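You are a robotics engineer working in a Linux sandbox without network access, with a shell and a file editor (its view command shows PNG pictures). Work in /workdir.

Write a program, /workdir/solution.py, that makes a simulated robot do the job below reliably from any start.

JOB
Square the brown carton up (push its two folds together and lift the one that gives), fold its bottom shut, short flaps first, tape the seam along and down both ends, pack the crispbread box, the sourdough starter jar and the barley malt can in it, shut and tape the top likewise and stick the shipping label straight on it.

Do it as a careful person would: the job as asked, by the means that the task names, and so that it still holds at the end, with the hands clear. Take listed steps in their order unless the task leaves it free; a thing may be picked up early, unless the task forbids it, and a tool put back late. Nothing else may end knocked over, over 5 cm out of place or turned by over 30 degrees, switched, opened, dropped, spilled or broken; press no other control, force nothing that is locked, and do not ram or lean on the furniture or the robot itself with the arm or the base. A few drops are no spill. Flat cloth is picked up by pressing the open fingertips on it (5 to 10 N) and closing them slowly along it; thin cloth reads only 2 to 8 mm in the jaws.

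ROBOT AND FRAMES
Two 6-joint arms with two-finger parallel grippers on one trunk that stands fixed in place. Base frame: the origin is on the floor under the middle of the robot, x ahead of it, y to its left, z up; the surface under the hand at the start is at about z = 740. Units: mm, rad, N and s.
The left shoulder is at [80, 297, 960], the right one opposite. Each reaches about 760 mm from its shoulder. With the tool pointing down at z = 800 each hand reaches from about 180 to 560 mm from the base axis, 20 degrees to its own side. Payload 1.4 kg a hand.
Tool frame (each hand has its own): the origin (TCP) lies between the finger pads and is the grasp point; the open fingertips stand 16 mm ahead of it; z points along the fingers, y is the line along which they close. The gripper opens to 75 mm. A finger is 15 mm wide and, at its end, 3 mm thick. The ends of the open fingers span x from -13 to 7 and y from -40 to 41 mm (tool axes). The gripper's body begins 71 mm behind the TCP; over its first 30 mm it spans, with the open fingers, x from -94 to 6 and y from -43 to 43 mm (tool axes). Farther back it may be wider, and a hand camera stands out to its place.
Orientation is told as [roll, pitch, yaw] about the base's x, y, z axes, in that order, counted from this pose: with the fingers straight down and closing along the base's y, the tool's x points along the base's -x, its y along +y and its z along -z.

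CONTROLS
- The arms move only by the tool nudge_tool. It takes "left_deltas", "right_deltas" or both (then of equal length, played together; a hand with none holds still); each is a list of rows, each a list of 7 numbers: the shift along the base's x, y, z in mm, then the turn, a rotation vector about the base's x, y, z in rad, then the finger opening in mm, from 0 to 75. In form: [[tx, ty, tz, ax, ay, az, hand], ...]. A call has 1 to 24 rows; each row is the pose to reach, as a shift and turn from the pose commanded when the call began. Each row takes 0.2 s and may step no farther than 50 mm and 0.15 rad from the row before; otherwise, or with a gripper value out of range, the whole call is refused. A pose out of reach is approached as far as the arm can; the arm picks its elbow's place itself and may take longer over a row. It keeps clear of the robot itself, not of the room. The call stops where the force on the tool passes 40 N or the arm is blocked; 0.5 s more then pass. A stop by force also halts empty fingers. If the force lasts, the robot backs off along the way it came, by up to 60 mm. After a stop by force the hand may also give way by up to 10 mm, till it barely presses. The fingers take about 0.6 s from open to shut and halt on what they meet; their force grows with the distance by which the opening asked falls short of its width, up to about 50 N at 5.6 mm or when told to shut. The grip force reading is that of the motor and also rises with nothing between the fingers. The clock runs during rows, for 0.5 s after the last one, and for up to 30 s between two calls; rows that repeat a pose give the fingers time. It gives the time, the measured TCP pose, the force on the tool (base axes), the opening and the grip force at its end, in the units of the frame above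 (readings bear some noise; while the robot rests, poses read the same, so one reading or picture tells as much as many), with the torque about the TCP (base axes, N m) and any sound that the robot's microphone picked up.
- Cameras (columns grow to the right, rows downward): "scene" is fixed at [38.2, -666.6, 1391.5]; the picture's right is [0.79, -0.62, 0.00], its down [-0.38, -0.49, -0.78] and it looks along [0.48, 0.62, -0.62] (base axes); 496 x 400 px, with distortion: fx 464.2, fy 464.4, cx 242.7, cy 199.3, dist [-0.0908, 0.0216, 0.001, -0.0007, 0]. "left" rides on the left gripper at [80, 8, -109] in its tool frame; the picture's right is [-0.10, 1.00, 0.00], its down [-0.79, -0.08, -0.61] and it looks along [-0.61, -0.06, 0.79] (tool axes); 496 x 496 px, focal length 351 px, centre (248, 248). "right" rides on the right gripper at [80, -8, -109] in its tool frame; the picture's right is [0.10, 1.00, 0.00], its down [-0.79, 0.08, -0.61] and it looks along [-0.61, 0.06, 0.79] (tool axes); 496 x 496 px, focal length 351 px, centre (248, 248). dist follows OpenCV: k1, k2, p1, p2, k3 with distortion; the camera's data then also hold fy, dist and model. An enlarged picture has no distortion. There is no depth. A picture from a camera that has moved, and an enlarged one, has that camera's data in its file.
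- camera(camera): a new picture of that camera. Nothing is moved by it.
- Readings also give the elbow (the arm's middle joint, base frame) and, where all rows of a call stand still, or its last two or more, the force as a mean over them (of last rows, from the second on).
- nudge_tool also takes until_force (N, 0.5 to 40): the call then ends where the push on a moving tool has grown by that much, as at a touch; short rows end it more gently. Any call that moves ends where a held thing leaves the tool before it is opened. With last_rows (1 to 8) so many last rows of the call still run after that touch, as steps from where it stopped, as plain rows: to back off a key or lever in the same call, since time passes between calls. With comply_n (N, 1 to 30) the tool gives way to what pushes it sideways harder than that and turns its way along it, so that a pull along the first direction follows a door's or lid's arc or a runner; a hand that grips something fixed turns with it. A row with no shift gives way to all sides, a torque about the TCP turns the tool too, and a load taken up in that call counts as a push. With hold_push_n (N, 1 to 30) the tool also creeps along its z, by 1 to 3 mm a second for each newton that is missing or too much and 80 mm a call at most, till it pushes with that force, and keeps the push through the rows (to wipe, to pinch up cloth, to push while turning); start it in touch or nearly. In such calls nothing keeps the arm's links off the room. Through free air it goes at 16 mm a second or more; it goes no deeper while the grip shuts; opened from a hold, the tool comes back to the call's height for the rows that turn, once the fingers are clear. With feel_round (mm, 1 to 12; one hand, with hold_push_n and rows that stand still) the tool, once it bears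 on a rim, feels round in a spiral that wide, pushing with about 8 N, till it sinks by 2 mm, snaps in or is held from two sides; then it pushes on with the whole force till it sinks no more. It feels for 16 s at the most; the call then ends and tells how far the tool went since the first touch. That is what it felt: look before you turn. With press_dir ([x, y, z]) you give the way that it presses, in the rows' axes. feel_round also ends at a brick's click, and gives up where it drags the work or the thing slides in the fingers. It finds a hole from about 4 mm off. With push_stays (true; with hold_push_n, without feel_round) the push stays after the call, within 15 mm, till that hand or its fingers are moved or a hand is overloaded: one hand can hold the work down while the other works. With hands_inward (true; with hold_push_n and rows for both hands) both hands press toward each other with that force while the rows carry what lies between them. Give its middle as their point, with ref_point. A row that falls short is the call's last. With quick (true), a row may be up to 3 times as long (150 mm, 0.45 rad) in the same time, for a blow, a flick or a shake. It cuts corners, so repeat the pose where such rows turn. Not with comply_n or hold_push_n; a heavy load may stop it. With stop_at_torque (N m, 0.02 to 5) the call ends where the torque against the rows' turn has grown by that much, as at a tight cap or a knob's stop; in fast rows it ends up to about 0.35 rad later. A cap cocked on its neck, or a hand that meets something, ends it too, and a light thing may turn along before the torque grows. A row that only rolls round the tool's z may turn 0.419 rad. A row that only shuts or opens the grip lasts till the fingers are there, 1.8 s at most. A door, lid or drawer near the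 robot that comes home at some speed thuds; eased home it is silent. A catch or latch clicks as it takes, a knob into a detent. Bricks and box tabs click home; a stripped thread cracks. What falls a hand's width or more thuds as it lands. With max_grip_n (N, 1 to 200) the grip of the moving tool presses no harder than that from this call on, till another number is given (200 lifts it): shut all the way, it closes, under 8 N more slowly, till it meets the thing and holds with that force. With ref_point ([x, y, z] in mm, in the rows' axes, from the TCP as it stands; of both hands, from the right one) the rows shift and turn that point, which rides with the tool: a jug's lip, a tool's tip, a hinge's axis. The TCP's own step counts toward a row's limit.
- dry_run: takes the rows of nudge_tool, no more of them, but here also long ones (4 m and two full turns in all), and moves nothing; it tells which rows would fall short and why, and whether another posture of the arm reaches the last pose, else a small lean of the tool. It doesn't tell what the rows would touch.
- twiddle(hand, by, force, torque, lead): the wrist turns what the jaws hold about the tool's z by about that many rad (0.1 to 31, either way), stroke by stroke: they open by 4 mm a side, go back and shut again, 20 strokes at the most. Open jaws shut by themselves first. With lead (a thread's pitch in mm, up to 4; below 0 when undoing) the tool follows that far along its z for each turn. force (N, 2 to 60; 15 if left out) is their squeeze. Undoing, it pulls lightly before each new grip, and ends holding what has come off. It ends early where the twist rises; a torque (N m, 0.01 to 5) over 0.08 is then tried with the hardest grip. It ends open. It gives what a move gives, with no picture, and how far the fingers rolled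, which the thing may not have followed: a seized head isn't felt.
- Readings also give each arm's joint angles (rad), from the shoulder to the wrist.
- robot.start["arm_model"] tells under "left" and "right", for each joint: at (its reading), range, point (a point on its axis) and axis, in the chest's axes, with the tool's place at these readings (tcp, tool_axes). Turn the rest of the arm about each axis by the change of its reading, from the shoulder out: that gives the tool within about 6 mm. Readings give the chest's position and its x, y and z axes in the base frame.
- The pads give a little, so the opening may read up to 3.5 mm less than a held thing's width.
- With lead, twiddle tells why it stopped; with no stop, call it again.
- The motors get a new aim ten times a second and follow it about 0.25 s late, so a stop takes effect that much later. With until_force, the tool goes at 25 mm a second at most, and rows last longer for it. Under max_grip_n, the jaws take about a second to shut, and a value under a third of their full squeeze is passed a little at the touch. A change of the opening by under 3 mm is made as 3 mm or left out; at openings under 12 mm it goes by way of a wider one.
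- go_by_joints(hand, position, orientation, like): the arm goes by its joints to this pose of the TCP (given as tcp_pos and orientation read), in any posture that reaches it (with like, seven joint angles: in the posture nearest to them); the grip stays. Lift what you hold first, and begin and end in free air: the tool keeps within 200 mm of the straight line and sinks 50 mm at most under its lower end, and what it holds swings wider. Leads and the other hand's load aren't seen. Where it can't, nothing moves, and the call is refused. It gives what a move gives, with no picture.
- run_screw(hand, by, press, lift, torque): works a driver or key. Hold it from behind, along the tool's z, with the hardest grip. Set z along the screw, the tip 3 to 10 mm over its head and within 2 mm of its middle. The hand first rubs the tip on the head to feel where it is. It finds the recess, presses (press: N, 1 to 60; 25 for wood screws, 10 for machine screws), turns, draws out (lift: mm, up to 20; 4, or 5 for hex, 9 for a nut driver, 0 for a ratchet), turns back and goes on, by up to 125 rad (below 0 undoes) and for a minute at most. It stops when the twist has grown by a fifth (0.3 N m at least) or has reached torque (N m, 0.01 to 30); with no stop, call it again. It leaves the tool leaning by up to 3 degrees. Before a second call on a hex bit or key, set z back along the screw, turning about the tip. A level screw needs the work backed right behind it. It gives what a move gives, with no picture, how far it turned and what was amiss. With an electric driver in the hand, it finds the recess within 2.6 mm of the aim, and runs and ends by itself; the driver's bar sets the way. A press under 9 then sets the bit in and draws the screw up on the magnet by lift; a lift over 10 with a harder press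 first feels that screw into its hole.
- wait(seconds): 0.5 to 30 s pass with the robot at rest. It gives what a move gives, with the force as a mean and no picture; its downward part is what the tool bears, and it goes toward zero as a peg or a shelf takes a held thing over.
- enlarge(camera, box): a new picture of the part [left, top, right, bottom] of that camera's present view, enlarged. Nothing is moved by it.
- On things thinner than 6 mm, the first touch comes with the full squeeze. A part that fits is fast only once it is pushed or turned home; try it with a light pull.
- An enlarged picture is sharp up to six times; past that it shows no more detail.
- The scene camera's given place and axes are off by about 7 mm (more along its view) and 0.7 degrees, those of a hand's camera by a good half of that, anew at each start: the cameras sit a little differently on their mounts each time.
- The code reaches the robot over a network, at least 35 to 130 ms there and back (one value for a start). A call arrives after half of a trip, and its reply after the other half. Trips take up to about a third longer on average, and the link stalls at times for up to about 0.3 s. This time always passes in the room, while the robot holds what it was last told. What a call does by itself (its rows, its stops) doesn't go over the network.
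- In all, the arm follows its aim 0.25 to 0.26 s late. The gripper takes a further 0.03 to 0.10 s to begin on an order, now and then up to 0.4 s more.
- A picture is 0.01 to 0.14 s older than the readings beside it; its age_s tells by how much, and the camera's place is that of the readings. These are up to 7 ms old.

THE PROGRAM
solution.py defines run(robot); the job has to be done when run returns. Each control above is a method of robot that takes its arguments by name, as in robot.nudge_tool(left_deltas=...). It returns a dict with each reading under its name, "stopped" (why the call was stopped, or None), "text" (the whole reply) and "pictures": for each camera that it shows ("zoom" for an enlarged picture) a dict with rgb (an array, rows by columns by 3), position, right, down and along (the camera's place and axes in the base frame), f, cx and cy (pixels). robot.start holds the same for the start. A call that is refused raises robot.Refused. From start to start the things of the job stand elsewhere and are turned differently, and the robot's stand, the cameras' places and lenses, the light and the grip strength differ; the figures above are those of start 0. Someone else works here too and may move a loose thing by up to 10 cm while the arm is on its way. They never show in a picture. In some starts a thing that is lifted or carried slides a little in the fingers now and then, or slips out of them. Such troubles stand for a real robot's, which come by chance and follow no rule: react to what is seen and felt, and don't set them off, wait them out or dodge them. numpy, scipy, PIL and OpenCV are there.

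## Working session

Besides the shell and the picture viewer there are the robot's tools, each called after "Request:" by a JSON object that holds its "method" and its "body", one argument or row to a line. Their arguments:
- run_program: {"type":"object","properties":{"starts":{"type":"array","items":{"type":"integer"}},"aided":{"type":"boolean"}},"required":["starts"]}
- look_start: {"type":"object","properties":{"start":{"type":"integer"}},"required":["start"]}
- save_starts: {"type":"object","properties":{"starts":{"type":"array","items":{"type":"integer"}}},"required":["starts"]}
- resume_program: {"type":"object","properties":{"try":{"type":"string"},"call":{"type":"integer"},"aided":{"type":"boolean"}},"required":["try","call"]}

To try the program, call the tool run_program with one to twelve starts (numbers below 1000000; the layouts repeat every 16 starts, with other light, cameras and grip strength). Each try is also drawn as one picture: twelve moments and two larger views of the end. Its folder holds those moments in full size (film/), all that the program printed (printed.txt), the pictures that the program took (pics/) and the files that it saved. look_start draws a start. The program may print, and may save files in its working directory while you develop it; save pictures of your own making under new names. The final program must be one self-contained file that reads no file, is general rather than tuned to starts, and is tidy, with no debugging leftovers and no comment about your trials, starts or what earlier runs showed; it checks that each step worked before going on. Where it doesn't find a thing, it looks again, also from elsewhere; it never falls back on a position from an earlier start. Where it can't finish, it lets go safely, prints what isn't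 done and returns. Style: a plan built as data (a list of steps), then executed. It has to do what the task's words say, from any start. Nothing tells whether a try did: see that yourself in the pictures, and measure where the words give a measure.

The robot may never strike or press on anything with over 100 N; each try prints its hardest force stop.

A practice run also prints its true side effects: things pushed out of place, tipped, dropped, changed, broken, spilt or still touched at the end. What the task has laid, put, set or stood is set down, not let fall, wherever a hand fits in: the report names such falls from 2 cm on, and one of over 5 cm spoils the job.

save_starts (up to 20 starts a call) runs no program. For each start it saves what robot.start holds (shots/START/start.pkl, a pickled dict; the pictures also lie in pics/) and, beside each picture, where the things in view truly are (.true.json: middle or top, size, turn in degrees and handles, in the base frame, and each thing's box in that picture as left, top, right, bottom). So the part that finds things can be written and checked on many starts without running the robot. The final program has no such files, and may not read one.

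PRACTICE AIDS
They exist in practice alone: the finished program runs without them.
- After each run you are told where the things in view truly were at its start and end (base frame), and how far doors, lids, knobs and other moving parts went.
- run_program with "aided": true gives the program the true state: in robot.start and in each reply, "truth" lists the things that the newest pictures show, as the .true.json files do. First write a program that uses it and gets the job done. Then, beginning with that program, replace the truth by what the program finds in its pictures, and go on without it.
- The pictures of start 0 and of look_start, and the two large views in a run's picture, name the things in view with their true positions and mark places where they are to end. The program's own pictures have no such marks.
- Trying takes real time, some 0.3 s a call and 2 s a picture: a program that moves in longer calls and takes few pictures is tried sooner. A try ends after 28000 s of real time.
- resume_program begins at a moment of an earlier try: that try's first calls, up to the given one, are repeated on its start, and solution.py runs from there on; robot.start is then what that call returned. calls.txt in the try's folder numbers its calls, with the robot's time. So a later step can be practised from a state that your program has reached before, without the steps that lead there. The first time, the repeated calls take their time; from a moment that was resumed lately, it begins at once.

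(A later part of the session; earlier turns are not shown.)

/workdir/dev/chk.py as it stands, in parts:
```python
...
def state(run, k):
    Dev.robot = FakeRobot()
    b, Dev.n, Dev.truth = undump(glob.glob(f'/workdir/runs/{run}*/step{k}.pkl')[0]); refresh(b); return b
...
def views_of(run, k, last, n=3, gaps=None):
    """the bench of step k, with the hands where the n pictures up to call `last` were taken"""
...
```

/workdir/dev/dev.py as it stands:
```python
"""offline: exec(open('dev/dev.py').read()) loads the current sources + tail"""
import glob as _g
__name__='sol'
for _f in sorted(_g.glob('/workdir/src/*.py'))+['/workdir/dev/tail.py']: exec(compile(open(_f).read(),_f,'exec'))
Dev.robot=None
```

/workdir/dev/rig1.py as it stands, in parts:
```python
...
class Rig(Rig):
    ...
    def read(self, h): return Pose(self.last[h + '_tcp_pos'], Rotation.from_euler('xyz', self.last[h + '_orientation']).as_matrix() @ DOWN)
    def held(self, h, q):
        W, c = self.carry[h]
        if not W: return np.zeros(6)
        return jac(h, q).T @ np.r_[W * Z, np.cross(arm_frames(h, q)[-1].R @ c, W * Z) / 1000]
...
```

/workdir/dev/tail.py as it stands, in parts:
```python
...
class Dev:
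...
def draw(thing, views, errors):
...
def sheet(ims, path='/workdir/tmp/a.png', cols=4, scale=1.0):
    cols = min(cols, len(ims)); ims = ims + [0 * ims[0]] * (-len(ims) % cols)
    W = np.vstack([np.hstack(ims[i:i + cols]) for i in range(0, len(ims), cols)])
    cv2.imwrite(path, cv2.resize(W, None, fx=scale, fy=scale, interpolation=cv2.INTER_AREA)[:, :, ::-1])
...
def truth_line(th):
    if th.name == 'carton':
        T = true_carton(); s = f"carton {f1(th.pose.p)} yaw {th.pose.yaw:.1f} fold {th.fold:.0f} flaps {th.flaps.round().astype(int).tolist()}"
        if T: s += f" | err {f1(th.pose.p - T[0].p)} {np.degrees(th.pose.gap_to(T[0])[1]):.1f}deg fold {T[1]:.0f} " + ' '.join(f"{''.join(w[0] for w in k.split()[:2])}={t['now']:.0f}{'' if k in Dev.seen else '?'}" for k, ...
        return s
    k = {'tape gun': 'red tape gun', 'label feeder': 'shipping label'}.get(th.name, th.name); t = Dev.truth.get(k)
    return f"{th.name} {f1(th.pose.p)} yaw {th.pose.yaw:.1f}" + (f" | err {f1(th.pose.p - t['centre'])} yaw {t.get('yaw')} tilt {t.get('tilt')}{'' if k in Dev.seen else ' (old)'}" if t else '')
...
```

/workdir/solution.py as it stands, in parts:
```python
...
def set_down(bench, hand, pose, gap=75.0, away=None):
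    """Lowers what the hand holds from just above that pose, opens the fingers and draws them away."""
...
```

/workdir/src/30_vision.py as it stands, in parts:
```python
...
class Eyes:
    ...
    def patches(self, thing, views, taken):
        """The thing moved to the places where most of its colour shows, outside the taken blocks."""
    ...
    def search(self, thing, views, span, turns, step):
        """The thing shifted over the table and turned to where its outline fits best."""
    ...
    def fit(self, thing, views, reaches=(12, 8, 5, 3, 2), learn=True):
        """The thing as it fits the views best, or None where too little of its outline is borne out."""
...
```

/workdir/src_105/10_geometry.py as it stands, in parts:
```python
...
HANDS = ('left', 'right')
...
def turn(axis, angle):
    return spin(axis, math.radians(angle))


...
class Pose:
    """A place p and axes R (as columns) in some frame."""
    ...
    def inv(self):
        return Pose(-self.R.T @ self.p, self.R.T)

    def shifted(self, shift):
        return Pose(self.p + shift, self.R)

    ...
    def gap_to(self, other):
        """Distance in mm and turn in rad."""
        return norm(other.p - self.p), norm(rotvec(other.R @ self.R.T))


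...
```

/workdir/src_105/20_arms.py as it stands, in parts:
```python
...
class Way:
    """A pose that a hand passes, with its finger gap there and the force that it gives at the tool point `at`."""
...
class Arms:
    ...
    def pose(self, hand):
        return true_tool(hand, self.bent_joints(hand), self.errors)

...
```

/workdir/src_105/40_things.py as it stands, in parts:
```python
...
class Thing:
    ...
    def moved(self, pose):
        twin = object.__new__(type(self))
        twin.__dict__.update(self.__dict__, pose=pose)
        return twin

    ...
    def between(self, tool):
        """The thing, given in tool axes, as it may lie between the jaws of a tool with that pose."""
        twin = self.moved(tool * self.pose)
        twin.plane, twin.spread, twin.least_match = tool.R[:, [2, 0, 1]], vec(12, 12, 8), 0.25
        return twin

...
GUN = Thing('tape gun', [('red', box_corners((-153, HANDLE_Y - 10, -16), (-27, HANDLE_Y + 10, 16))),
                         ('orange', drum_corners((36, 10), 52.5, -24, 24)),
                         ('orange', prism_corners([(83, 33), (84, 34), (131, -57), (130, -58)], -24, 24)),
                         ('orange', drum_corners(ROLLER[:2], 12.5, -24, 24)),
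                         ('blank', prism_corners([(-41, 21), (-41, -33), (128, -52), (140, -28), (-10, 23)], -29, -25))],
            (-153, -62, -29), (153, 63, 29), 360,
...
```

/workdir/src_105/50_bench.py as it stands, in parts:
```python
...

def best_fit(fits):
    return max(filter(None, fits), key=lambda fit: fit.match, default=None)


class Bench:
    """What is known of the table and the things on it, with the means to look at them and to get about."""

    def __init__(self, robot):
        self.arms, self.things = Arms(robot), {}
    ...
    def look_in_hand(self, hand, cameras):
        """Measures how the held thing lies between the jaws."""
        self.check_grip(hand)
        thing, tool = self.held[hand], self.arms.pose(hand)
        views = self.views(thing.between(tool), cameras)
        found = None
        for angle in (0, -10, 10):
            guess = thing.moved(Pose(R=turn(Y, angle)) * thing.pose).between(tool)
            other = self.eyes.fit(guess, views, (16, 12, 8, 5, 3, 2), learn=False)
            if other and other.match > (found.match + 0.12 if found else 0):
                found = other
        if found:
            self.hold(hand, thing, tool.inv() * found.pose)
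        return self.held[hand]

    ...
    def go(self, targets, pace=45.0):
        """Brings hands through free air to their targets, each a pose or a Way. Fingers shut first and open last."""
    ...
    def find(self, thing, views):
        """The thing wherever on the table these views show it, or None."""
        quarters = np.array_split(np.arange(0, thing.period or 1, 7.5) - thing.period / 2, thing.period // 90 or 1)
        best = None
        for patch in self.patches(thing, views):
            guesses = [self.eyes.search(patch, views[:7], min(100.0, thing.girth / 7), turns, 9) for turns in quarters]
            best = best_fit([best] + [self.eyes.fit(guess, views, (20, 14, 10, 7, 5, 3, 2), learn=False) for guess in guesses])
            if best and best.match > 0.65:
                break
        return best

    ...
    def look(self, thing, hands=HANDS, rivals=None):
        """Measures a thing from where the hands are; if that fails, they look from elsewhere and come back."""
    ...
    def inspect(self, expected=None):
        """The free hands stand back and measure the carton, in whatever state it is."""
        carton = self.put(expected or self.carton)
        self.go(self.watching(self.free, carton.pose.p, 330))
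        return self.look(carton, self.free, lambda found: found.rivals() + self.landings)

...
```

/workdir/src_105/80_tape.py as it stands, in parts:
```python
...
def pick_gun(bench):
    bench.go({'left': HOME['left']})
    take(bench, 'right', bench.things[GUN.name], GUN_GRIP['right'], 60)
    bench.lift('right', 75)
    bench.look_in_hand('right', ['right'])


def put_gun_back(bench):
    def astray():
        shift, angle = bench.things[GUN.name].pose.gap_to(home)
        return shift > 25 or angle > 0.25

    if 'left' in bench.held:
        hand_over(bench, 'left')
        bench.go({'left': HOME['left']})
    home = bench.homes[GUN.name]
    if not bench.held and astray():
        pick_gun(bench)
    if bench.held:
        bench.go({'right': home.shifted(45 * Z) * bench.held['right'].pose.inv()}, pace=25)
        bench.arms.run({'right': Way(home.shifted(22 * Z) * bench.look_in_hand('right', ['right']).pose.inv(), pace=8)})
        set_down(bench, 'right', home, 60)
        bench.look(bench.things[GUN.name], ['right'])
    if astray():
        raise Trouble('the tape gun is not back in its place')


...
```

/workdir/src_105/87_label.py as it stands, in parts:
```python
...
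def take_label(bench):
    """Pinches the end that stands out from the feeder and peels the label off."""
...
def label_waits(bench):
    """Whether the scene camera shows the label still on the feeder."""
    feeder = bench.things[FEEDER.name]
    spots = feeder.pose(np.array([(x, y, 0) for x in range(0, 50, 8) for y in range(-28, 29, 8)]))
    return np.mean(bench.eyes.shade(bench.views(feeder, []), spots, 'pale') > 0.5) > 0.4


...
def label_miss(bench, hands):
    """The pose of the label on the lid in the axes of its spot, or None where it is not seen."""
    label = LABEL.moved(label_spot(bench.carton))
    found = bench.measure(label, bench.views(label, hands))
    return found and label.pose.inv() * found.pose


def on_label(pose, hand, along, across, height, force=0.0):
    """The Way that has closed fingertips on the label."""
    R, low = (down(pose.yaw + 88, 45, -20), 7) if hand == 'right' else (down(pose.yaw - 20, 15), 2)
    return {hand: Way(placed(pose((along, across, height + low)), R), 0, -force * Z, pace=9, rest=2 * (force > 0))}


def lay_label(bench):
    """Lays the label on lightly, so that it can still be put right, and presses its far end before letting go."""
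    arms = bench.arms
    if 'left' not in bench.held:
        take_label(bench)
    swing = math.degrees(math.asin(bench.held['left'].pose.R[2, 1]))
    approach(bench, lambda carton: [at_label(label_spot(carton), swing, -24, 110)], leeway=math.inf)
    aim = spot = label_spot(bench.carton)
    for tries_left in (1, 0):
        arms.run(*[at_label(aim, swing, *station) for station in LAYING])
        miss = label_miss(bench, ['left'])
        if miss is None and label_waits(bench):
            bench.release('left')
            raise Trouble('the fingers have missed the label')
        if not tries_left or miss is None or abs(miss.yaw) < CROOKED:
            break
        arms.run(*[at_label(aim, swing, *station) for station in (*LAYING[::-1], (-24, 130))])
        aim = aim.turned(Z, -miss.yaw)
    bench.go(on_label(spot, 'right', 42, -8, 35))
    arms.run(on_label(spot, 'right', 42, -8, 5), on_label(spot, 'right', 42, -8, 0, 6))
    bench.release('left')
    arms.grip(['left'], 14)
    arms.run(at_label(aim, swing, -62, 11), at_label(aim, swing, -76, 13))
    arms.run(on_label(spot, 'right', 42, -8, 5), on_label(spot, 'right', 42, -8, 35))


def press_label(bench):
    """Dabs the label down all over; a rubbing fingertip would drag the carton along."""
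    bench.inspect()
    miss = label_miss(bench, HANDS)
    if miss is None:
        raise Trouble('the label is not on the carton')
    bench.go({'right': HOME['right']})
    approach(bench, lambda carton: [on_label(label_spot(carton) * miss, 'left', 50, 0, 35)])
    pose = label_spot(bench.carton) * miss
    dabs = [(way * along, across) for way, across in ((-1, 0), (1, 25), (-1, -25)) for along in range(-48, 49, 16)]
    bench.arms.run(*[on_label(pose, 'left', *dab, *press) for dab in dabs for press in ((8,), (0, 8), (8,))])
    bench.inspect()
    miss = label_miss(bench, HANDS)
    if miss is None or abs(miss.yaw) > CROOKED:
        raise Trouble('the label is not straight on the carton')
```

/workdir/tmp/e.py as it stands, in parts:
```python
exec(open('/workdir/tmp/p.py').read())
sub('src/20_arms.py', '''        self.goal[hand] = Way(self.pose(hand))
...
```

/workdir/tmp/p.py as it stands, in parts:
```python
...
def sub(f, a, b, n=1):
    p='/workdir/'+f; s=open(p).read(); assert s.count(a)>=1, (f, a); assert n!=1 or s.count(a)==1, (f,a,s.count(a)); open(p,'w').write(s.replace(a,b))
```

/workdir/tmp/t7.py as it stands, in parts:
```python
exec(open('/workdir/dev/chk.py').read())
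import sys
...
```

```bash
cd /workdir; grep -n "look_in_hand" src/*.py | cut -c1-140; head -30 runs/105_start22/calls.txt | tr '\n' ';'; cat >> dev/chk.py <<'EOF'
def survey_views(run):
    d = glob.glob(f'/workdir/runs/{run}*')[0]
    calls = [(int(l.split()[0]), l.split()[-1]) for l in open(d + '/calls.txt') if l[0].isdigit()]
    views, i = [], 0
    while len(views) < 15:
        if calls[i][1] == 'camera':
            n = 3 if len(views) == 2 else 2
            b, v = views_of(run, 1, calls[i + n - 1][0], n, dict(left=75, right=75)); views += v; i += n
        else: i += 1
    return state(run, 1), views
EOF
cat > tmp/t8.py <<'EOF'
exec(open('/workdir/dev/chk.py').read())
import sys
for run in sys.argv[1:]:
    b, views = survey_views(run); Dev.arms = b.arms; Dev.mock = True
    known = dict(b.things); b.things.clear(); b.things['carton'] = known['carton']
    thing = GUN
    quarters = np.array_split(np.arange(0, thing.period or 1, 7.5) - thing.period / 2, thing.period // 90 or 1)
    print(run, Dev.truth.get('red tape gun', {}).get('centre'), known[GUN.name].pose.p.round())
    for patch in list(b.patches(thing, views))[:2]:
        guesses = [b.eyes.search(patch, views[:7], min(100.0, thing.girth / 7), turns, 9) for turns in quarters]
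        fits = [b.eyes.fit(guess, views, (20, 14, 10, 7, 5, 3, 2), learn=False) for guess in guesses]
        print('   ', patch.pose.p.round(), ['%s y%.0f m%.2f s%d' % (f.pose.p[:2].round(), f.pose.yaw, f.match, f.support) if f else None for f in fits], flush=True)
    if len(sys.argv) == 2: sheet(draw(known[GUN.name], views, b.arms.errors), cols=5, scale=0.6)
EOF
rm -f tmp/a.png; python3 tmp/t8.py 105_start22
```

```text
src/50_bench.py:68:    def look_in_hand(self, hand, cameras):
src/80_tape.py:15:    gun = bench.look_in_hand(giver, HANDS)
src/80_tape.py:37:    bench.look_in_hand('right', ['right'])
src/80_tape.py:53:        bench.arms.run({'right': Way(home.shifted(22 * Z) * bench.look_in_hand('right', ['right']).pose.inv(), pace=8)})
src/80_tape.py:141:    bench.look_in_hand('left', ['right'])
1 3.4 s nudge_tool;2 3.5 s camera;3 3.6 s camera;4 6.0 s nudge_tool;5 6.0 s camera;6 6.1 s camera;7 6.2 s enlarge;8 9.9 s nudge_tool;9 10.0 s camera;10 10.1 s camera;11 13.3 s nudge_tool;12 13.3 s camera;13 13.4 s camera;14 19.1 s nudge_tool;15 20.5 s nudge_tool;16 20.6 s camera;17 20.6 s camera;18 23.9 s nudge_tool;19 23.9 s camera;20 24.1 s camera;21 27.9 s nudge_tool;22 28.0 s camera;23 28.1 s camera;24 33.4 s nudge_tool;25 42.7 s enlarge;26 44.6 s enlarge;27 46.1 s enlarge;28 47.0 s enlarge;29 47.9 s enlarge;30 53.4 s nudge_tool;105_start22 [608.0, -492.0, 769.0] [ 445. -573.  769.]
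    [ 550. -520.  769.] ['[ 451. -574.] y-163 m0.78 s74', None, '[ 611. -491.] y15 m0.69 s135', None]
    [ 640. -500.  769.] [None, None, '[ 611. -491.] y15 m0.69 s135', None]
```

View /workdir/tmp/a.png

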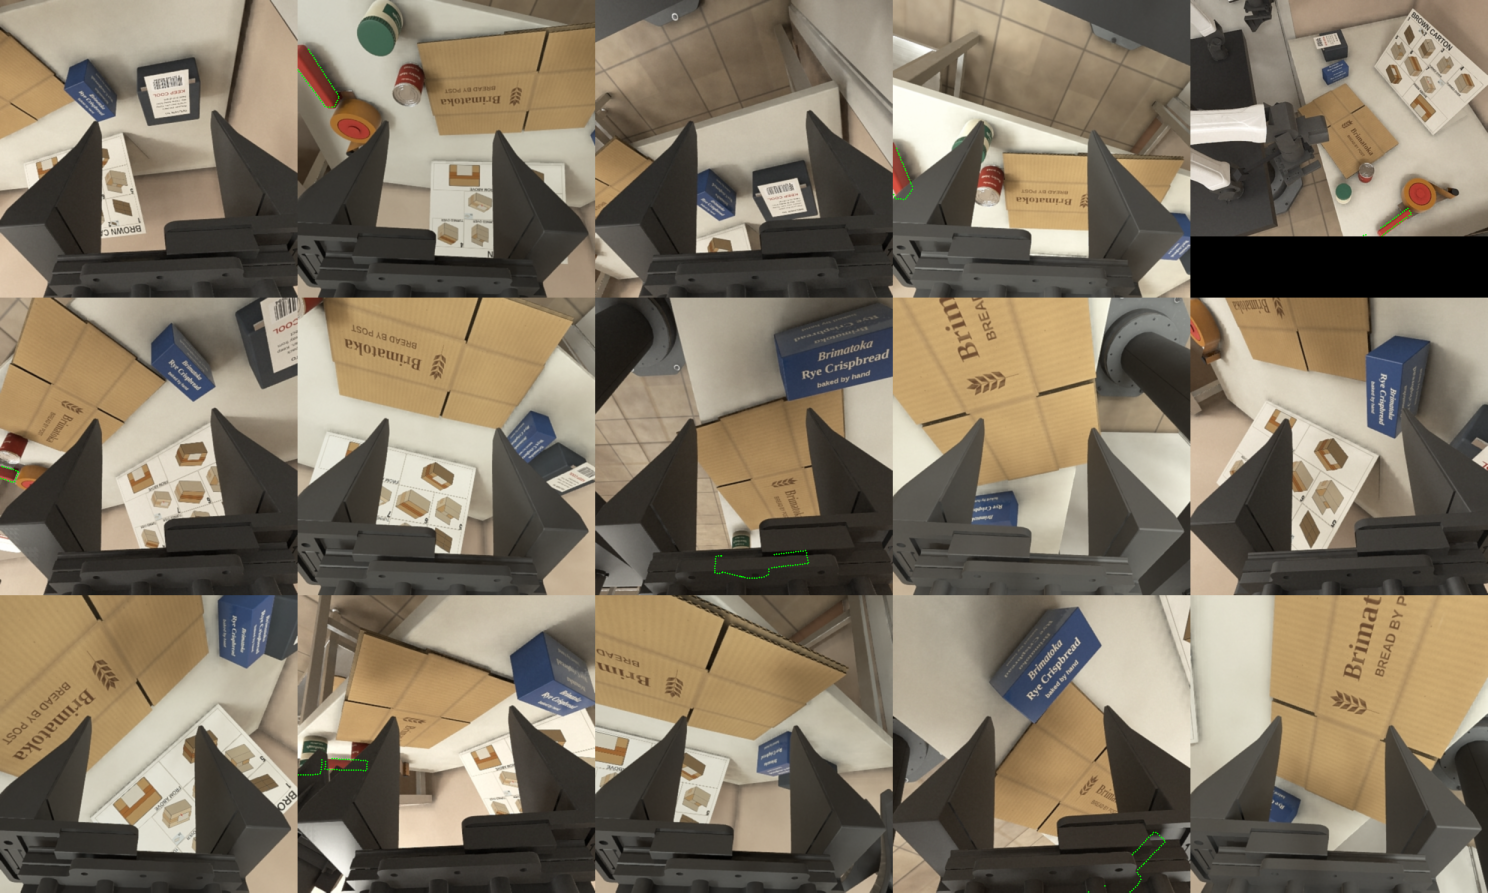

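```bash
cd /workdir; cat > tmp/e1.py <<'EOF'
exec(open('/workdir/tmp/p.py').read())
f='src/50_bench.py'
sub(f, """def best_fit(fits):
    return max(filter(None, fits), key=lambda fit: fit.match, default=None)
""", '''def best_fit(fits):
    return max(filter(None, fits), key=lambda fit: fit.match, default=None)


def fullest_fit(fits):
    """Of poses of one shape, the one with the most outline borne out: one that hides much of it matches cheaply."""
    return max(filter(None, fits), key=lambda fit: fit.support * fit.match ** 0.3, default=None)
''')
sub(f, """        found = None
        for angle in (0, -10, 10):
            guess = thing.moved(Pose(R=turn(Y, angle)) * thing.pose).between(tool)
            other = self.eyes.fit(guess, views, (16, 12, 8, 5, 3, 2), learn=False)
            if other and other.match > (found.match + 0.12 if found else 0):
                found = other
""", """        guesses = [thing.moved(Pose(R=turn(Y, angle)) * thing.pose).between(tool) for angle in (0, 10, -10, 20, -20)]
        found = fullest_fit(self.eyes.fit(guess, views, (16, 12, 8, 5, 3, 2), learn=False) for guess in guesses)
        if found:
            found = self.eyes.fit(found, views, (5, 3, 2), learn=False) or found
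""")
sub(f, """            found = self.eyes.fit(found, views, (5, 3, 2), learn=False) or found
        if found:
""", """            found = self.eyes.fit(found, views, (5, 3, 2), learn=False) or found
""")
sub(f, "best = best_fit([best] + [", "best = fullest_fit([best] + [")
f='src/80_tape.py'
sub(f, """    def astray():
        shift, angle = bench.things[GUN.name].pose.gap_to(home)
        return shift > 25 or angle > 0.25
""", """    def astray(leeway):
        shift, angle = bench.things[GUN.name].pose.gap_to(home)
        return max(shift, 100 * angle) > leeway
""")
sub(f, """    if not bench.held and astray():
        pick_gun(bench)
    if bench.held:
        bench.go({'right': home.shifted(45 * Z) * bench.held['right'].pose.inv()}, pace=25)
        bench.arms.run({'right': Way(home.shifted(22 * Z) * bench.look_in_hand('right', ['right']).pose.inv(), pace=8)})
        set_down(bench, 'right', home, 60)
        bench.look(bench.things[GUN.name], ['right'])
    if astray():
""", """    for leeway in (25, 32):
        if not bench.held and astray(leeway):
            pick_gun(bench)
        if bench.held:
            bench.go({'right': home.shifted(45 * Z) * bench.held['right'].pose.inv()}, pace=25)
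            bench.arms.run({'right': Way(home.shifted(22 * Z) * bench.look_in_hand('right', ['right']).pose.inv(), pace=8)})
            set_down(bench, 'right', home, 60)
            bench.look(bench.things[GUN.name], ['right'])
    if astray(42):
""")
EOF
python3 tmp/e1.py; sed -n 70,86p src/50_bench.py; sed -n '/== step 20/,/== step 21/p' runs/105_start59/log.txt | cut -c1-200; sed -n '/== step 21/,$p' runs/105_start42/log.txt | cut -c1-200 | head -24;  grep -B8 -A3 "passed its limit" runs/102_start43/log.txt | cut -c1-200 | head -14
```

```text
        if not self.grips(hand, self.held[hand]):
            raise Trouble(f'the {self.held[hand].name} has left the fingers')

    def look_in_hand(self, hand, cameras):
        """Measures how the held thing lies between the jaws."""
        self.check_grip(hand)
        thing, tool = self.held[hand], self.arms.pose(hand)
        views = self.views(thing.between(tool), cameras)
        guesses = [thing.moved(Pose(R=turn(Y, angle)) * thing.pose).between(tool) for angle in (0, 10, -10, 20, -20)]
        found = fullest_fit(self.eyes.fit(guess, views, (16, 12, 8, 5, 3, 2), learn=False) for guess in guesses)
        if found:
            found = self.eyes.fit(found, views, (5, 3, 2), learn=False) or found
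            self.hold(hand, thing, tool.inv() * found.pose)
        return self.held[hand]

    def lift(self, hand, height):
        """Takes up the weight, and then raises the hand briskly: a loaded arm that creeps would count as blocked."""
== step 20 after call 508 clock 906.6 real 1542 lay the label on the carton
[510]  l tip=[401.4 107.8 956.9] e=[0.1 -0.2 0.7] eR=[-0.1 0.3 -0.4] F=[-3.3 1.6 -1.6] gap=39.7
[513] see label feeder [524.1 392.1 815.0] yaw -22.7 | err [-1.9 0.1 0.0] yaw -113.0 tilt 0 m=0.67 moved 1
[514]  l tip=[484.2 408.9 822.5] e=[-1.1 0.7 -0.1] eR=[-0.0 0.3 -0.4] F=[-4.1 -0.2 3.8] gap=39.7
  [515] >> stopped in row 1 (left hand): the force on the tool passed its limit at 40 N (the readings are from after the stop); the commanded pose is now the measured one
[515]  l tip=[487.7 409.7 828.0] e=[0.0 0.0 0.0] eR=[0.0 0.0 0.0] F=[0.7 0.0 0.3] gap=0.2
TROUBLE 20 Trouble('stopped in row 1 (left hand): the force on the tool passed its limit at 40 N (the readings are from after the stop)') after_stop:494 < run:477 < run_stages:2623 < grip:505 < take_l
[515]  true [455.8 33.2 792.0] ex[85 53  0] ey[  0   0 100] yaw 31.9 fold 88 bbf=90 btf=90 fbf=90 ftf=90 lbf=91 ltf=95 rbf=90? rtf=90
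Could not lay the label on the carton: stopped in row 1 (left hand): the force on the tool passed its limit at 40 N (the readings are from after the stop).
== recover after call 515
[516]  l tip=[487.6 410.2 828.3] e=[-0.1 0.5 0.3] eR=[0.0 -0.0 -0.0] F=[0.6 -0.8 -1.4] gap=0.2
[517]  l tip=[486.5 409.7 928.0] e=[-1.2 -0.1 -0.0] eR=[0.1 -0.2 0.2] F=[-0.7 0.0 -3.8] gap=0.2
[518]  r tip=[235.6 -324.5 949.5] e=[0.1 -0.2 -0.1] eR=[0.0 0.0 -0.0] F=[-1.5 1.6 -0.2] gap=74.9
[519]  r tip=[234.2 -323.8 988.1] e=[-1.4 0.5 -1.5] eR=[0.1 -0.0 0.1] F=[-3.6 1.2 -2.9] gap=74.9
[524] see carton [454.4 33.1 792.5] yaw 32.4 fold 88 flaps [[90, 90, 90, 90], [90, 90, 90, 90]] | err [-1.2 -1.2 0.5] 0.5deg fold 88 bb=90 bt=90 fb=90 ft=90 lb=91 lt=95 rb=90? rt=90 m=0.85 moved 1
   held shipping label [524.0 391.7 917.1] yaw -23.1 | err [5.0 -1.3 20.1] yaw -108.0 tilt 38 my tilt 0
   recovered; held {'left': 'shipping label'} packed {'sourdough starter jar', 'barley malt can', 'crispbread box'}
== step 20 after call 524 clock 933.8 real 1585 lay the label on the carton
[528] see carton [455.3 33.9 792.5] yaw 32.3 fold 88 flaps [[90, 90, 90, 90], [90, 90, 90, 90]] | err [-0.4 -0.4 0.5] 0.3deg fold 88 bb=90 bt=90 fb=90 ft=90 lb=91 lt=95 rb=90? rt=90? m=0.77 moved 1
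   held shipping label [451.0 67.2 948.7] yaw 27.9 | err [3.0 0.2 21.7] yaw -57.0 tilt 33 my tilt 12
[531] see shipping label [442.8 65.6 844.9] yaw 33.0 | err [-1.2 -0.4 -6.1] yaw -57.0 tilt 2 m=0.88 moved 6
   held shipping label [440.8 62.0 851.6] yaw 27.9 | err [-3.2 -4.0 0.6] yaw -57.0 tilt 2 my tilt 12
[532]  r tip=[236.9 -324.1 948.9] e=[-1.7 0.0 -0.2] eR=[0.1 0.5 -0.1] F=[3.0 0.0 0.9] gap=0.0
[535]  r tip=[474.8 79.7 851.8] e=[-2.6 2.2 -0.1] eR=[0.2 -0.1 0.4] F=[0.0 -0.6 7.2] gap=0.0
[536]  l tip=[404.2 40.1 855.9] e=[2.0 0.7 3.0] eR=[0.0 -0.1 0.0] F=[-0.6 6.1 2.2] gap=13.9
[537]  l tip=[374.5 22.1 858.0] e=[1.0 0.9 0.1] eR=[-0.1 -0.4 -0.2] F=[0.5 8.5 2.0] gap=14.1
[539]  r tip=[475.9 79.2 885.6] e=[-1.5 1.7 -1.3] eR=[0.1 -0.1 0.4] F=[-0.4 0.5 -2.4] gap=0.0
   least room step 20 0.10 r J4
== step 21 after call 539 clock 961.7 real 1650 press the label down
== step 21 after call 551 clock 1009.5 real 1718 press the label down
[556] see carton [452.0 33.2 792.5] yaw 31.7 fold 88 flaps [[90, 90, 90, 90], [86, 90, 87, 90]] | err [-0.2 0.5 0.5] 0.3deg fold 88 bb=90 bt=90 fb=90 ft=90 lb=91 lt=95 rb=90? rt=90 m=0.83 moved 0
[559] see shipping label [435.5 62.6 844.9] yaw 32.2 | err [0.5 0.6 -1.1] yaw -58.0 tilt 0 m=0.67 moved 2
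[561]  l tip=[398.4 107.9 953.2] e=[-0.0 0.3 -2.9] eR=[0.5 -0.1 -0.4] F=[-0.4 0.7 0.9] gap=0.0
[564] see carton [451.7 33.3 792.5] yaw 31.3 fold 87 flaps [[90, 90, 90, 90], [87, 90, 91, 90]] | err [-0.5 0.6 0.5] 0.1deg fold 88 bb=90 bt=90 fb=90 ft=90 lb=91 lt=95 rb=90? rt=90 m=0.82 moved 0
  [570] >> stopped in row 3 (left hand): the force on the tool passed its limit at 40 N (the readings are from after the stop); the commanded pose is now the measured one
[570]  l tip=[484.4 69.1 847.4] e=[0.0 0.0 0.0] eR=[0.0 0.0 0.0] F=[-0.3 -0.1 -0.8] gap=0.0
TROUBLE 21 Trouble('stopped in row 3 (left hand): the force on the tool passed its limit at 40 N (the readings are from after the stop)') after_stop:494 < run:477 < run_stages:2623 < press_label:2393
[570]  true [452.2 32.7 792.0] ex[85 52  0] ey[  0   0 100] yaw 31.5 fold 88 bbf=90 btf=90 fbf=90 ftf=90 lbf=91 ltf=95 rbf=90? rtf=90
Could not press the label down: stopped in row 3 (left hand): the force on the tool passed its limit at 40 N (the readings are from after the stop).
== recover after call 570
[571]  l tip=[484.5 69.1 847.7] e=[-0.0 0.0 0.3] eR=[0.0 -0.1 -0.0] F=[1.1 -0.7 0.7] gap=0.0
[572]  l tip=[471.2 63.3 939.9] e=[0.5 -2.0 -0.8] eR=[-0.4 -0.5 -0.2] F=[-7.6 6.1 -2.8] gap=0.0
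[573]  r tip=[235.4 -324.9 949.8] e=[0.1 0.4 0.0] eR=[-0.0 0.0 0.0] F=[0.4 0.1 -0.4] gap=74.9
[574]  r tip=[235.4 -325.2 989.7] e=[-0.0 0.1 -0.1] eR=[-0.0 -0.4 -0.1] F=[-3.3 0.1 -2.2] gap=74.9
[580] see carton [452.1 32.8 792.5] yaw 31.6 fold 88 flaps [[90, 90, 90, 90], [86, 90, 87, 90]] | err [-0.1 0.1 0.5] 0.1deg fold 88 bb=90 bt=90 fb=90 ft=90 lb=91 lt=95 rb=90? rt=90 m=0.82 moved 1
   recovered; held {} packed {'crispbread box', 'sourdough starter jar', 'barley malt can'}
== step 20 after call 580 clock 1074.8 real 1809 lay the label on the carton
[582]  l tip=[398.8 108.1 955.6] e=[0.4 0.6 -0.7] eR=[-0.2 -0.3 -0.3] F=[4.7 -4.0 1.1] gap=39.5
[586] see label feeder [617.0 384.3 815.0] yaw 0.8 | err [182.0 322.3 -30.0] yaw -58.0 tilt 0 m=0.56 moved 0
[587]  l tip=[576.0 383.3 826.4] e=[0.9 -0.4 4.2] eR=[0.1 -0.8 0.0] F=[-3.7 0.6 3.7] gap=39.5
[588]  l tip=[575.0 382.6 822.2] e=[0.1 -1.1 0.2] eR=[-0.0 0.2 0.1] F=[-3.6 1.2 2.2] gap=0.0
[589]  l tip=[595.2 383.6 917.5] e=[0.2 -0.5 2.3] eR=[-0.1 -0.7 0.2] F=[-1.0 0.8 -3.6] gap=0.0
[593] see carton [451.6 32.9 792.5] yaw 31.5 fold 87 flaps [[90, 90, 90, 90], [83, 90, 87, 90]] | err [-0.6 0.2 0.5] 0.1deg fold 88 bb=90 bt=90 fb=90 ft=90 lb=91 lt=95 rb=90? rt=90 m=0.91 moved 0
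   tape on scene [100  69  41   2   0 100 100 100   0   0   0 100 100 100]
   tape off left [14 15 27 28 31 30 32 30 28 26 12 20 23 25]
   tape off right [ 4 15 16 29 29 30 32 31 29 27 22 19 21 15]
   tape off scene [11 12 13 13 16 30 13 12 32 29 26 21 20 24]
== step 20 after call 540 clock 971.3 real 1674 lay the label on the carton
[542]  l tip=[397.6 106.0 955.9] e=[-1.3 -1.9 -0.2] eR=[-0.0 0.2 -0.5] F=[-4.7 2.6 -2.5] gap=39.8
[545] see label feeder [524.5 392.7 815.0] yaw -22.5 | err [-1.5 0.7 0.0] yaw -113.0 tilt 0 m=0.66 moved 1
[546]  l tip=[486.2 407.5 818.8] e=[0.5 -1.3 0.1] eR=[0.0 0.2 -0.2] F=[-3.1 0.2 3.2] gap=39.8
  [547] >> stopped in row 1 (left hand): the force on the tool passed its limit at 40 N (the readings are from after the stop); the commanded pose is now the measured one
[547]  l tip=[490.5 409.2 825.9] e=[0.0 0.0 0.0] eR=[0.0 0.0 0.0] F=[0.3 -0.2 -0.9] gap=0.0
TROUBLE 20 Trouble('stopped in row 1 (left hand): the force on the tool passed its limit at 40 N (the readings are from after the stop)') after_stop:494 < run:477 < run_stages:2621 < grip:503 < take_l
[547]  true [453.1 33.1 792.0] ex[86 51  0] ey[  0   0 100] yaw 30.7 fold 88 bbf=90? btf=90 fbf=90 ftf=90 lbf=92 ltf=94 rbf=90 rtf=90
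Could not lay the label on the carton: stopped in row 1 (left hand): the force on the tool passed its limit at 40 N (the readings are from after the stop).
== recover after call 547
```

```bash
cd /workdir; cat > tmp/e1.py <<'EOF'
exec(open('/workdir/tmp/p.py').read())
f='src/87_label.py'
sub(f, """    if 'left' not in bench.held:
        take_label(bench)
""", """    if 'left' not in bench.held:
        if not label_waits(bench) and label_on_carton(bench):
            return
        take_label(bench)
""")
sub(f, """def on_label(pose""", """def label_on_carton(bench):
    bench.inspect()
    return label_miss(bench, HANDS)


def on_label(pose""")
sub(f, """    bench.inspect()
    miss = label_miss(bench, HANDS)
""", """    miss = label_on_carton(bench)
""", n=2)
sub(f, "for press in ((8,), (0, 8), (8,))", "for press in ((8,), (0,), (0, 8), (8,))")
EOF
python3 tmp/e1.py; sed -n '/== step 12/,/== step 14/p' runs/105_start20/log.txt | grep -v "tip=\|goods" | cut -c1-190; rm -f tmp/a.png; dev/see 105_start20 296; cp tmp/a.png tmp/b.png; dev/see 105_start42 324; python3 -c "
import cv2, numpy as np
a,b=cv2.imread('/workdir/tmp/b.png'),cv2.imread('/workdir/tmp/a.png'); cv2.imwrite('/workdir/tmp/a.png', np.hstack([a[:397,:794],b[:397,:794]]))"; cat src/85_pack.py
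```

```text
== step 12 after call 279 clock 465.6 real 860 pack the jar
[284] see carton [392.3 2.9 792.5] yaw -1.9 fold 87 flaps [[90, 90, 90, 90], [0, 0, 0, 0]] | err [-0.6 -0.8 0.5] 0.1deg fold 87 bb=90 fb=90 lb=91 rb=90? m=0.97 moved 1
[291] see carton [452.2 35.0 792.5] yaw 31.8 fold 88 flaps [[90, 90, 90, 90], [0, 0, 0, 0]] | err [0.6 -1.3 0.5] 0.1deg fold 87 bb=90 fb=90 lb=91 rb=90? m=0.92 moved 2
[296] see sourdough starter jar NOT FOUND; expected sourdough starter jar [371.8 -339.4 776.0] yaw -15.0 | err [0.8 -0.4 0.0] yaw -178.0 tilt 0
[296] find sourdough starter jar None
[300] see sourdough starter jar [369.6 -341.1 776.0] yaw -15.0 | err [-1.4 -2.1 0.0] yaw -178.0 tilt 0 m=0.80 moved 3
[308] see carton [452.4 35.0 792.5] yaw 31.7 fold 87 flaps [[90, 90, 90, 90], [0, 0, 0, 0]] | err [0.9 -1.3 0.5] 0.2deg fold 87 bb=90 fb=90 lb=91? rb=90 m=0.90 moved 0
   held sourdough starter jar [499.3 73.0 979.1] yaw 32.4 | err [0.3 -5.0 -2.9] yaw -130.0 tilt 14 my tilt 14
   least room step 12 0.07 r J4
== step 13 after call 316 clock 543.2 real 958 pack the can
[320] see barley malt can [315.0 -399.2 775.0] yaw 60.0 | err [1.0 -0.2 0.0] yaw 77.0 tilt 0 m=0.92 moved 74
[323] see barley malt can [315.0 -395.2 775.0] yaw 60.0 | err [1.0 3.8 0.0] yaw 77.0 tilt 0 m=0.93 moved 4
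TROUBLE 13 Trouble('there is no room for the fingers at the barley malt can') take:1503 < pack:2277
[323]  true [451.8 37.2 792.0] ex[85 53  0] ey[  0   0 100] yaw 31.9 fold 87 bbf=90? fbf=90 lbf=91 rbf=90?
Could not pack the can: there is no room for the fingers at the barley malt can.
== recover after call 323
[331] see carton [452.6 35.5 792.5] yaw 31.7 fold 87 flaps [[90, 90, 90, 90], [0, 0, 0, 0]] | err [1.1 -0.8 0.5] 0.2deg fold 87 bb=90 fb=90 lb=91 rb=90? m=0.93 moved 1
   recovered; held {} packed {'sourdough starter jar'}
== step 13 after call 331 clock 563.4 real 984 pack the can
[336] see barley malt can [314.8 -399.6 775.0] yaw -60.0 | err [0.8 -0.6 0.0] yaw 77.0 tilt 0 m=0.93 moved 4
[345] see carton [452.4 35.0 792.5] yaw 31.7 fold 87 flaps [[90, 90, 90, 90], [0, 0, 0, 0]] | err [0.9 -1.3 0.5] 0.2deg fold 87 bb=90 fb=90 lb=91? rb=90 m=0.91 moved 1
   held barley malt can [514.7 48.9 978.7] yaw 32.3 | err [1.7 -2.1 -1.3] yaw 168.0 tilt 14 my tilt 14
   least room step 13 0.10 l J4
== step 14 after call 351 clock 604.8 real 1036 pack the crispbread


# ---------------------------------------------------------------- packing

ASIDE = mirrored(270, 280, 1000, -50, 15, 0)
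OVER_FLAPS = 190.0


def best_taken(bench, hand, thing, grip):
    """Of the turns that leave the thing looking the same, the one that suits the grip best."""
    twins = [thing.moved(thing.pose.turned(Z, angle)) for angle in range(0, 360, thing.period or 15)]
    return max(twins, key=lambda twin: min(30.0, grip_ease(bench, hand, twin, grip))
               - 0.02 * abs(wrap(twin.pose.yaw - bearing(twin.pose.p - FOOT[hand]))))


def handy_spot(bench, hand, good, grip):
    """A free spot near the good where it is easy to take with that grip."""
    others = bench.blocks([good.name])[1:]

    def merit(spot):
        stood = good.moved(lying(*spot, bearing(spot - FOOT[hand])))
        room = min(off_block(stood.pose(good.balls[:, :3]), good.balls[:, 3], *part) for part in others)
        return min(room - 15, grip_ease(bench, hand, stood, grip), 25.0) - 0.03 * norm(spot - good.pose.p)

    return max((vec(x, y, TABLE - good.low[2]) for x in np.arange(bench.edge + 65, 580, 30)
                for y in np.arange(bench.ends[0] + 25, bench.ends[1] - 20, 30) if y * SIDE[hand] > 150), key=merit)


def is_in_carton(bench, good, place):
    """Whether a good that has slipped at that place, over the carton, shows in it or is nowhere else to be seen."""
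    floor = bench.carton.floor()
    if np.any(np.abs(floor.inv()(place)[:2]) > (LONG / 2 + 10, WIDE / 2 + 10)):
        return False
    mouth = floor(np.array([(x, y, 168) for x in range(-96, 97, 4) for y in range(-60, 61, 4)]))
    shown = max(np.nansum(bench.eyes.shade([view], mouth, good.shapes[0][0]) > 0.6) for view in bench.sights)
    return shown > 12 or not bench.retrieve(good.name)


def shoving(floor, lean):
    """Ways in which closed fingertips push a good into the far left corner, where open ones have no room."""
    def way(x, y, height, side=0, pace=9, rest=0):
        return Way(floor * placed(vec(x, y, height), down(0, lean, side)), 0, pace=pace, rest=rest)

    return [way(72, -24, 95, rest=4), way(64, -24, 18), way(68, -5, 18, 4, 5), way(74, 15, 18, 8, 4, 1), way(64, -8, 22), way(70, -8, 100)]


def pack(bench, good, hand, lean, entry, place, shift=0.0, cornered=False):
    """Lowers a good between the flaps at `entry` (x, y, yaw on the carton's floor) and brings it to `place` (x, y)."""
    arms, other = bench.arms, OTHER[hand]
    if good.name in bench.packed:
        return
    bring_round(bench)
    bench.go({other: Way(ASIDE[other], 75)})
    grip = Pose((shift, 0, bench.things[good.name].high[2] - 16), down(0, lean))
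    for moves_left in (2, 1, 0):
        good = best_taken(bench, hand, bench.things[good.name], grip)
        if not moves_left or good.upright and grip_ease(bench, hand, good, grip) > 0:
            break
        move_aside(bench, good, handy_spot(bench, hand, good, grip))
    take(bench, hand, good, grip)
    bench.lift(hand, 30)

    def over(carton, height, slant=0.0):
        foot = carton.floor() * lying(*entry[:2], height + good.high[0] * sin(slant), entry[2])
        return {hand: Way(foot * Pose(R=turn(Y, -slant)) * Pose(-good.low[2] * Z) * bench.held[hand].pose.inv(), pace=10)}

    approach(bench, lambda carton: [{**over(carton, OVER_FLAPS, 14), other: Way(ASIDE[other])}])
    floor, ways_in = bench.carton.floor(), [over(bench.carton, *station) for station in ((OVER_FLAPS, 14), (115,), (50,))]
    arms.run(*ways_in)
    if arms.miss(hand) > 20:
        raise Trouble(f'the {good.name} does not go in')
    set_down(bench, hand, floor * lying(*place, -good.low[2], entry[2]), good.width + 8, 60 * Z)
    bench.packed.add(bench.things.pop(good.name).name)
    if cornered:
        arms.run(*together(**{hand: shoving(floor, lean)}))
    arms.run(*ways_in[1::-1])
```

View /workdir/tmp/a.png

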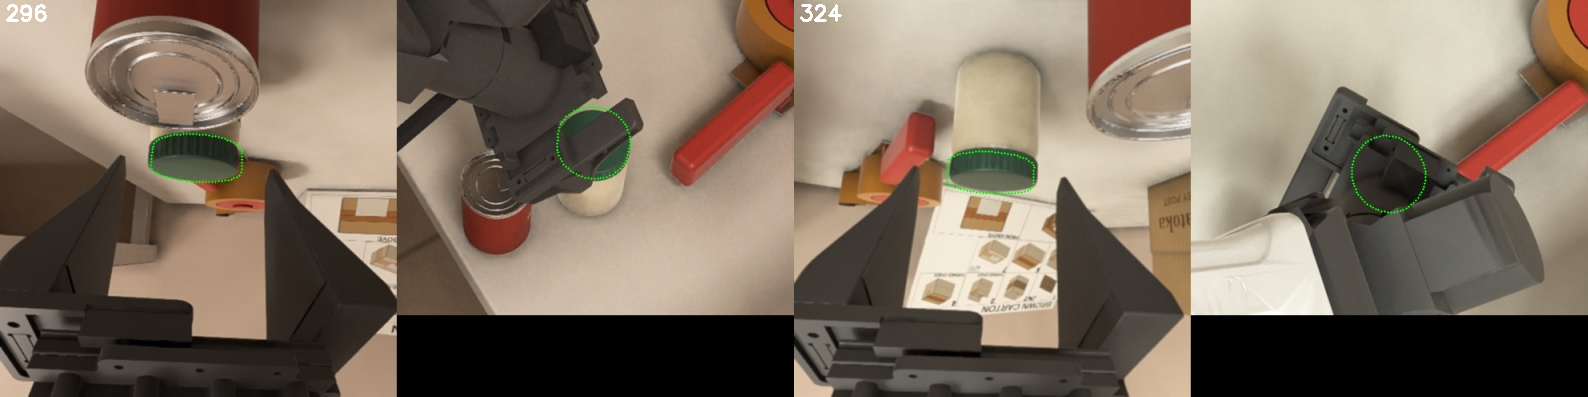

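```bash
cd /workdir && dev/build && timeout 500 python3 dev/dry.py 3 2>&1 | tail -30
```

```text
2721 lines
dry 3 calls 496 pictures 135 sim s 816 cpu 24
   least room step 0 0.06 r J4
   least room step 4 0.11 r J4
```

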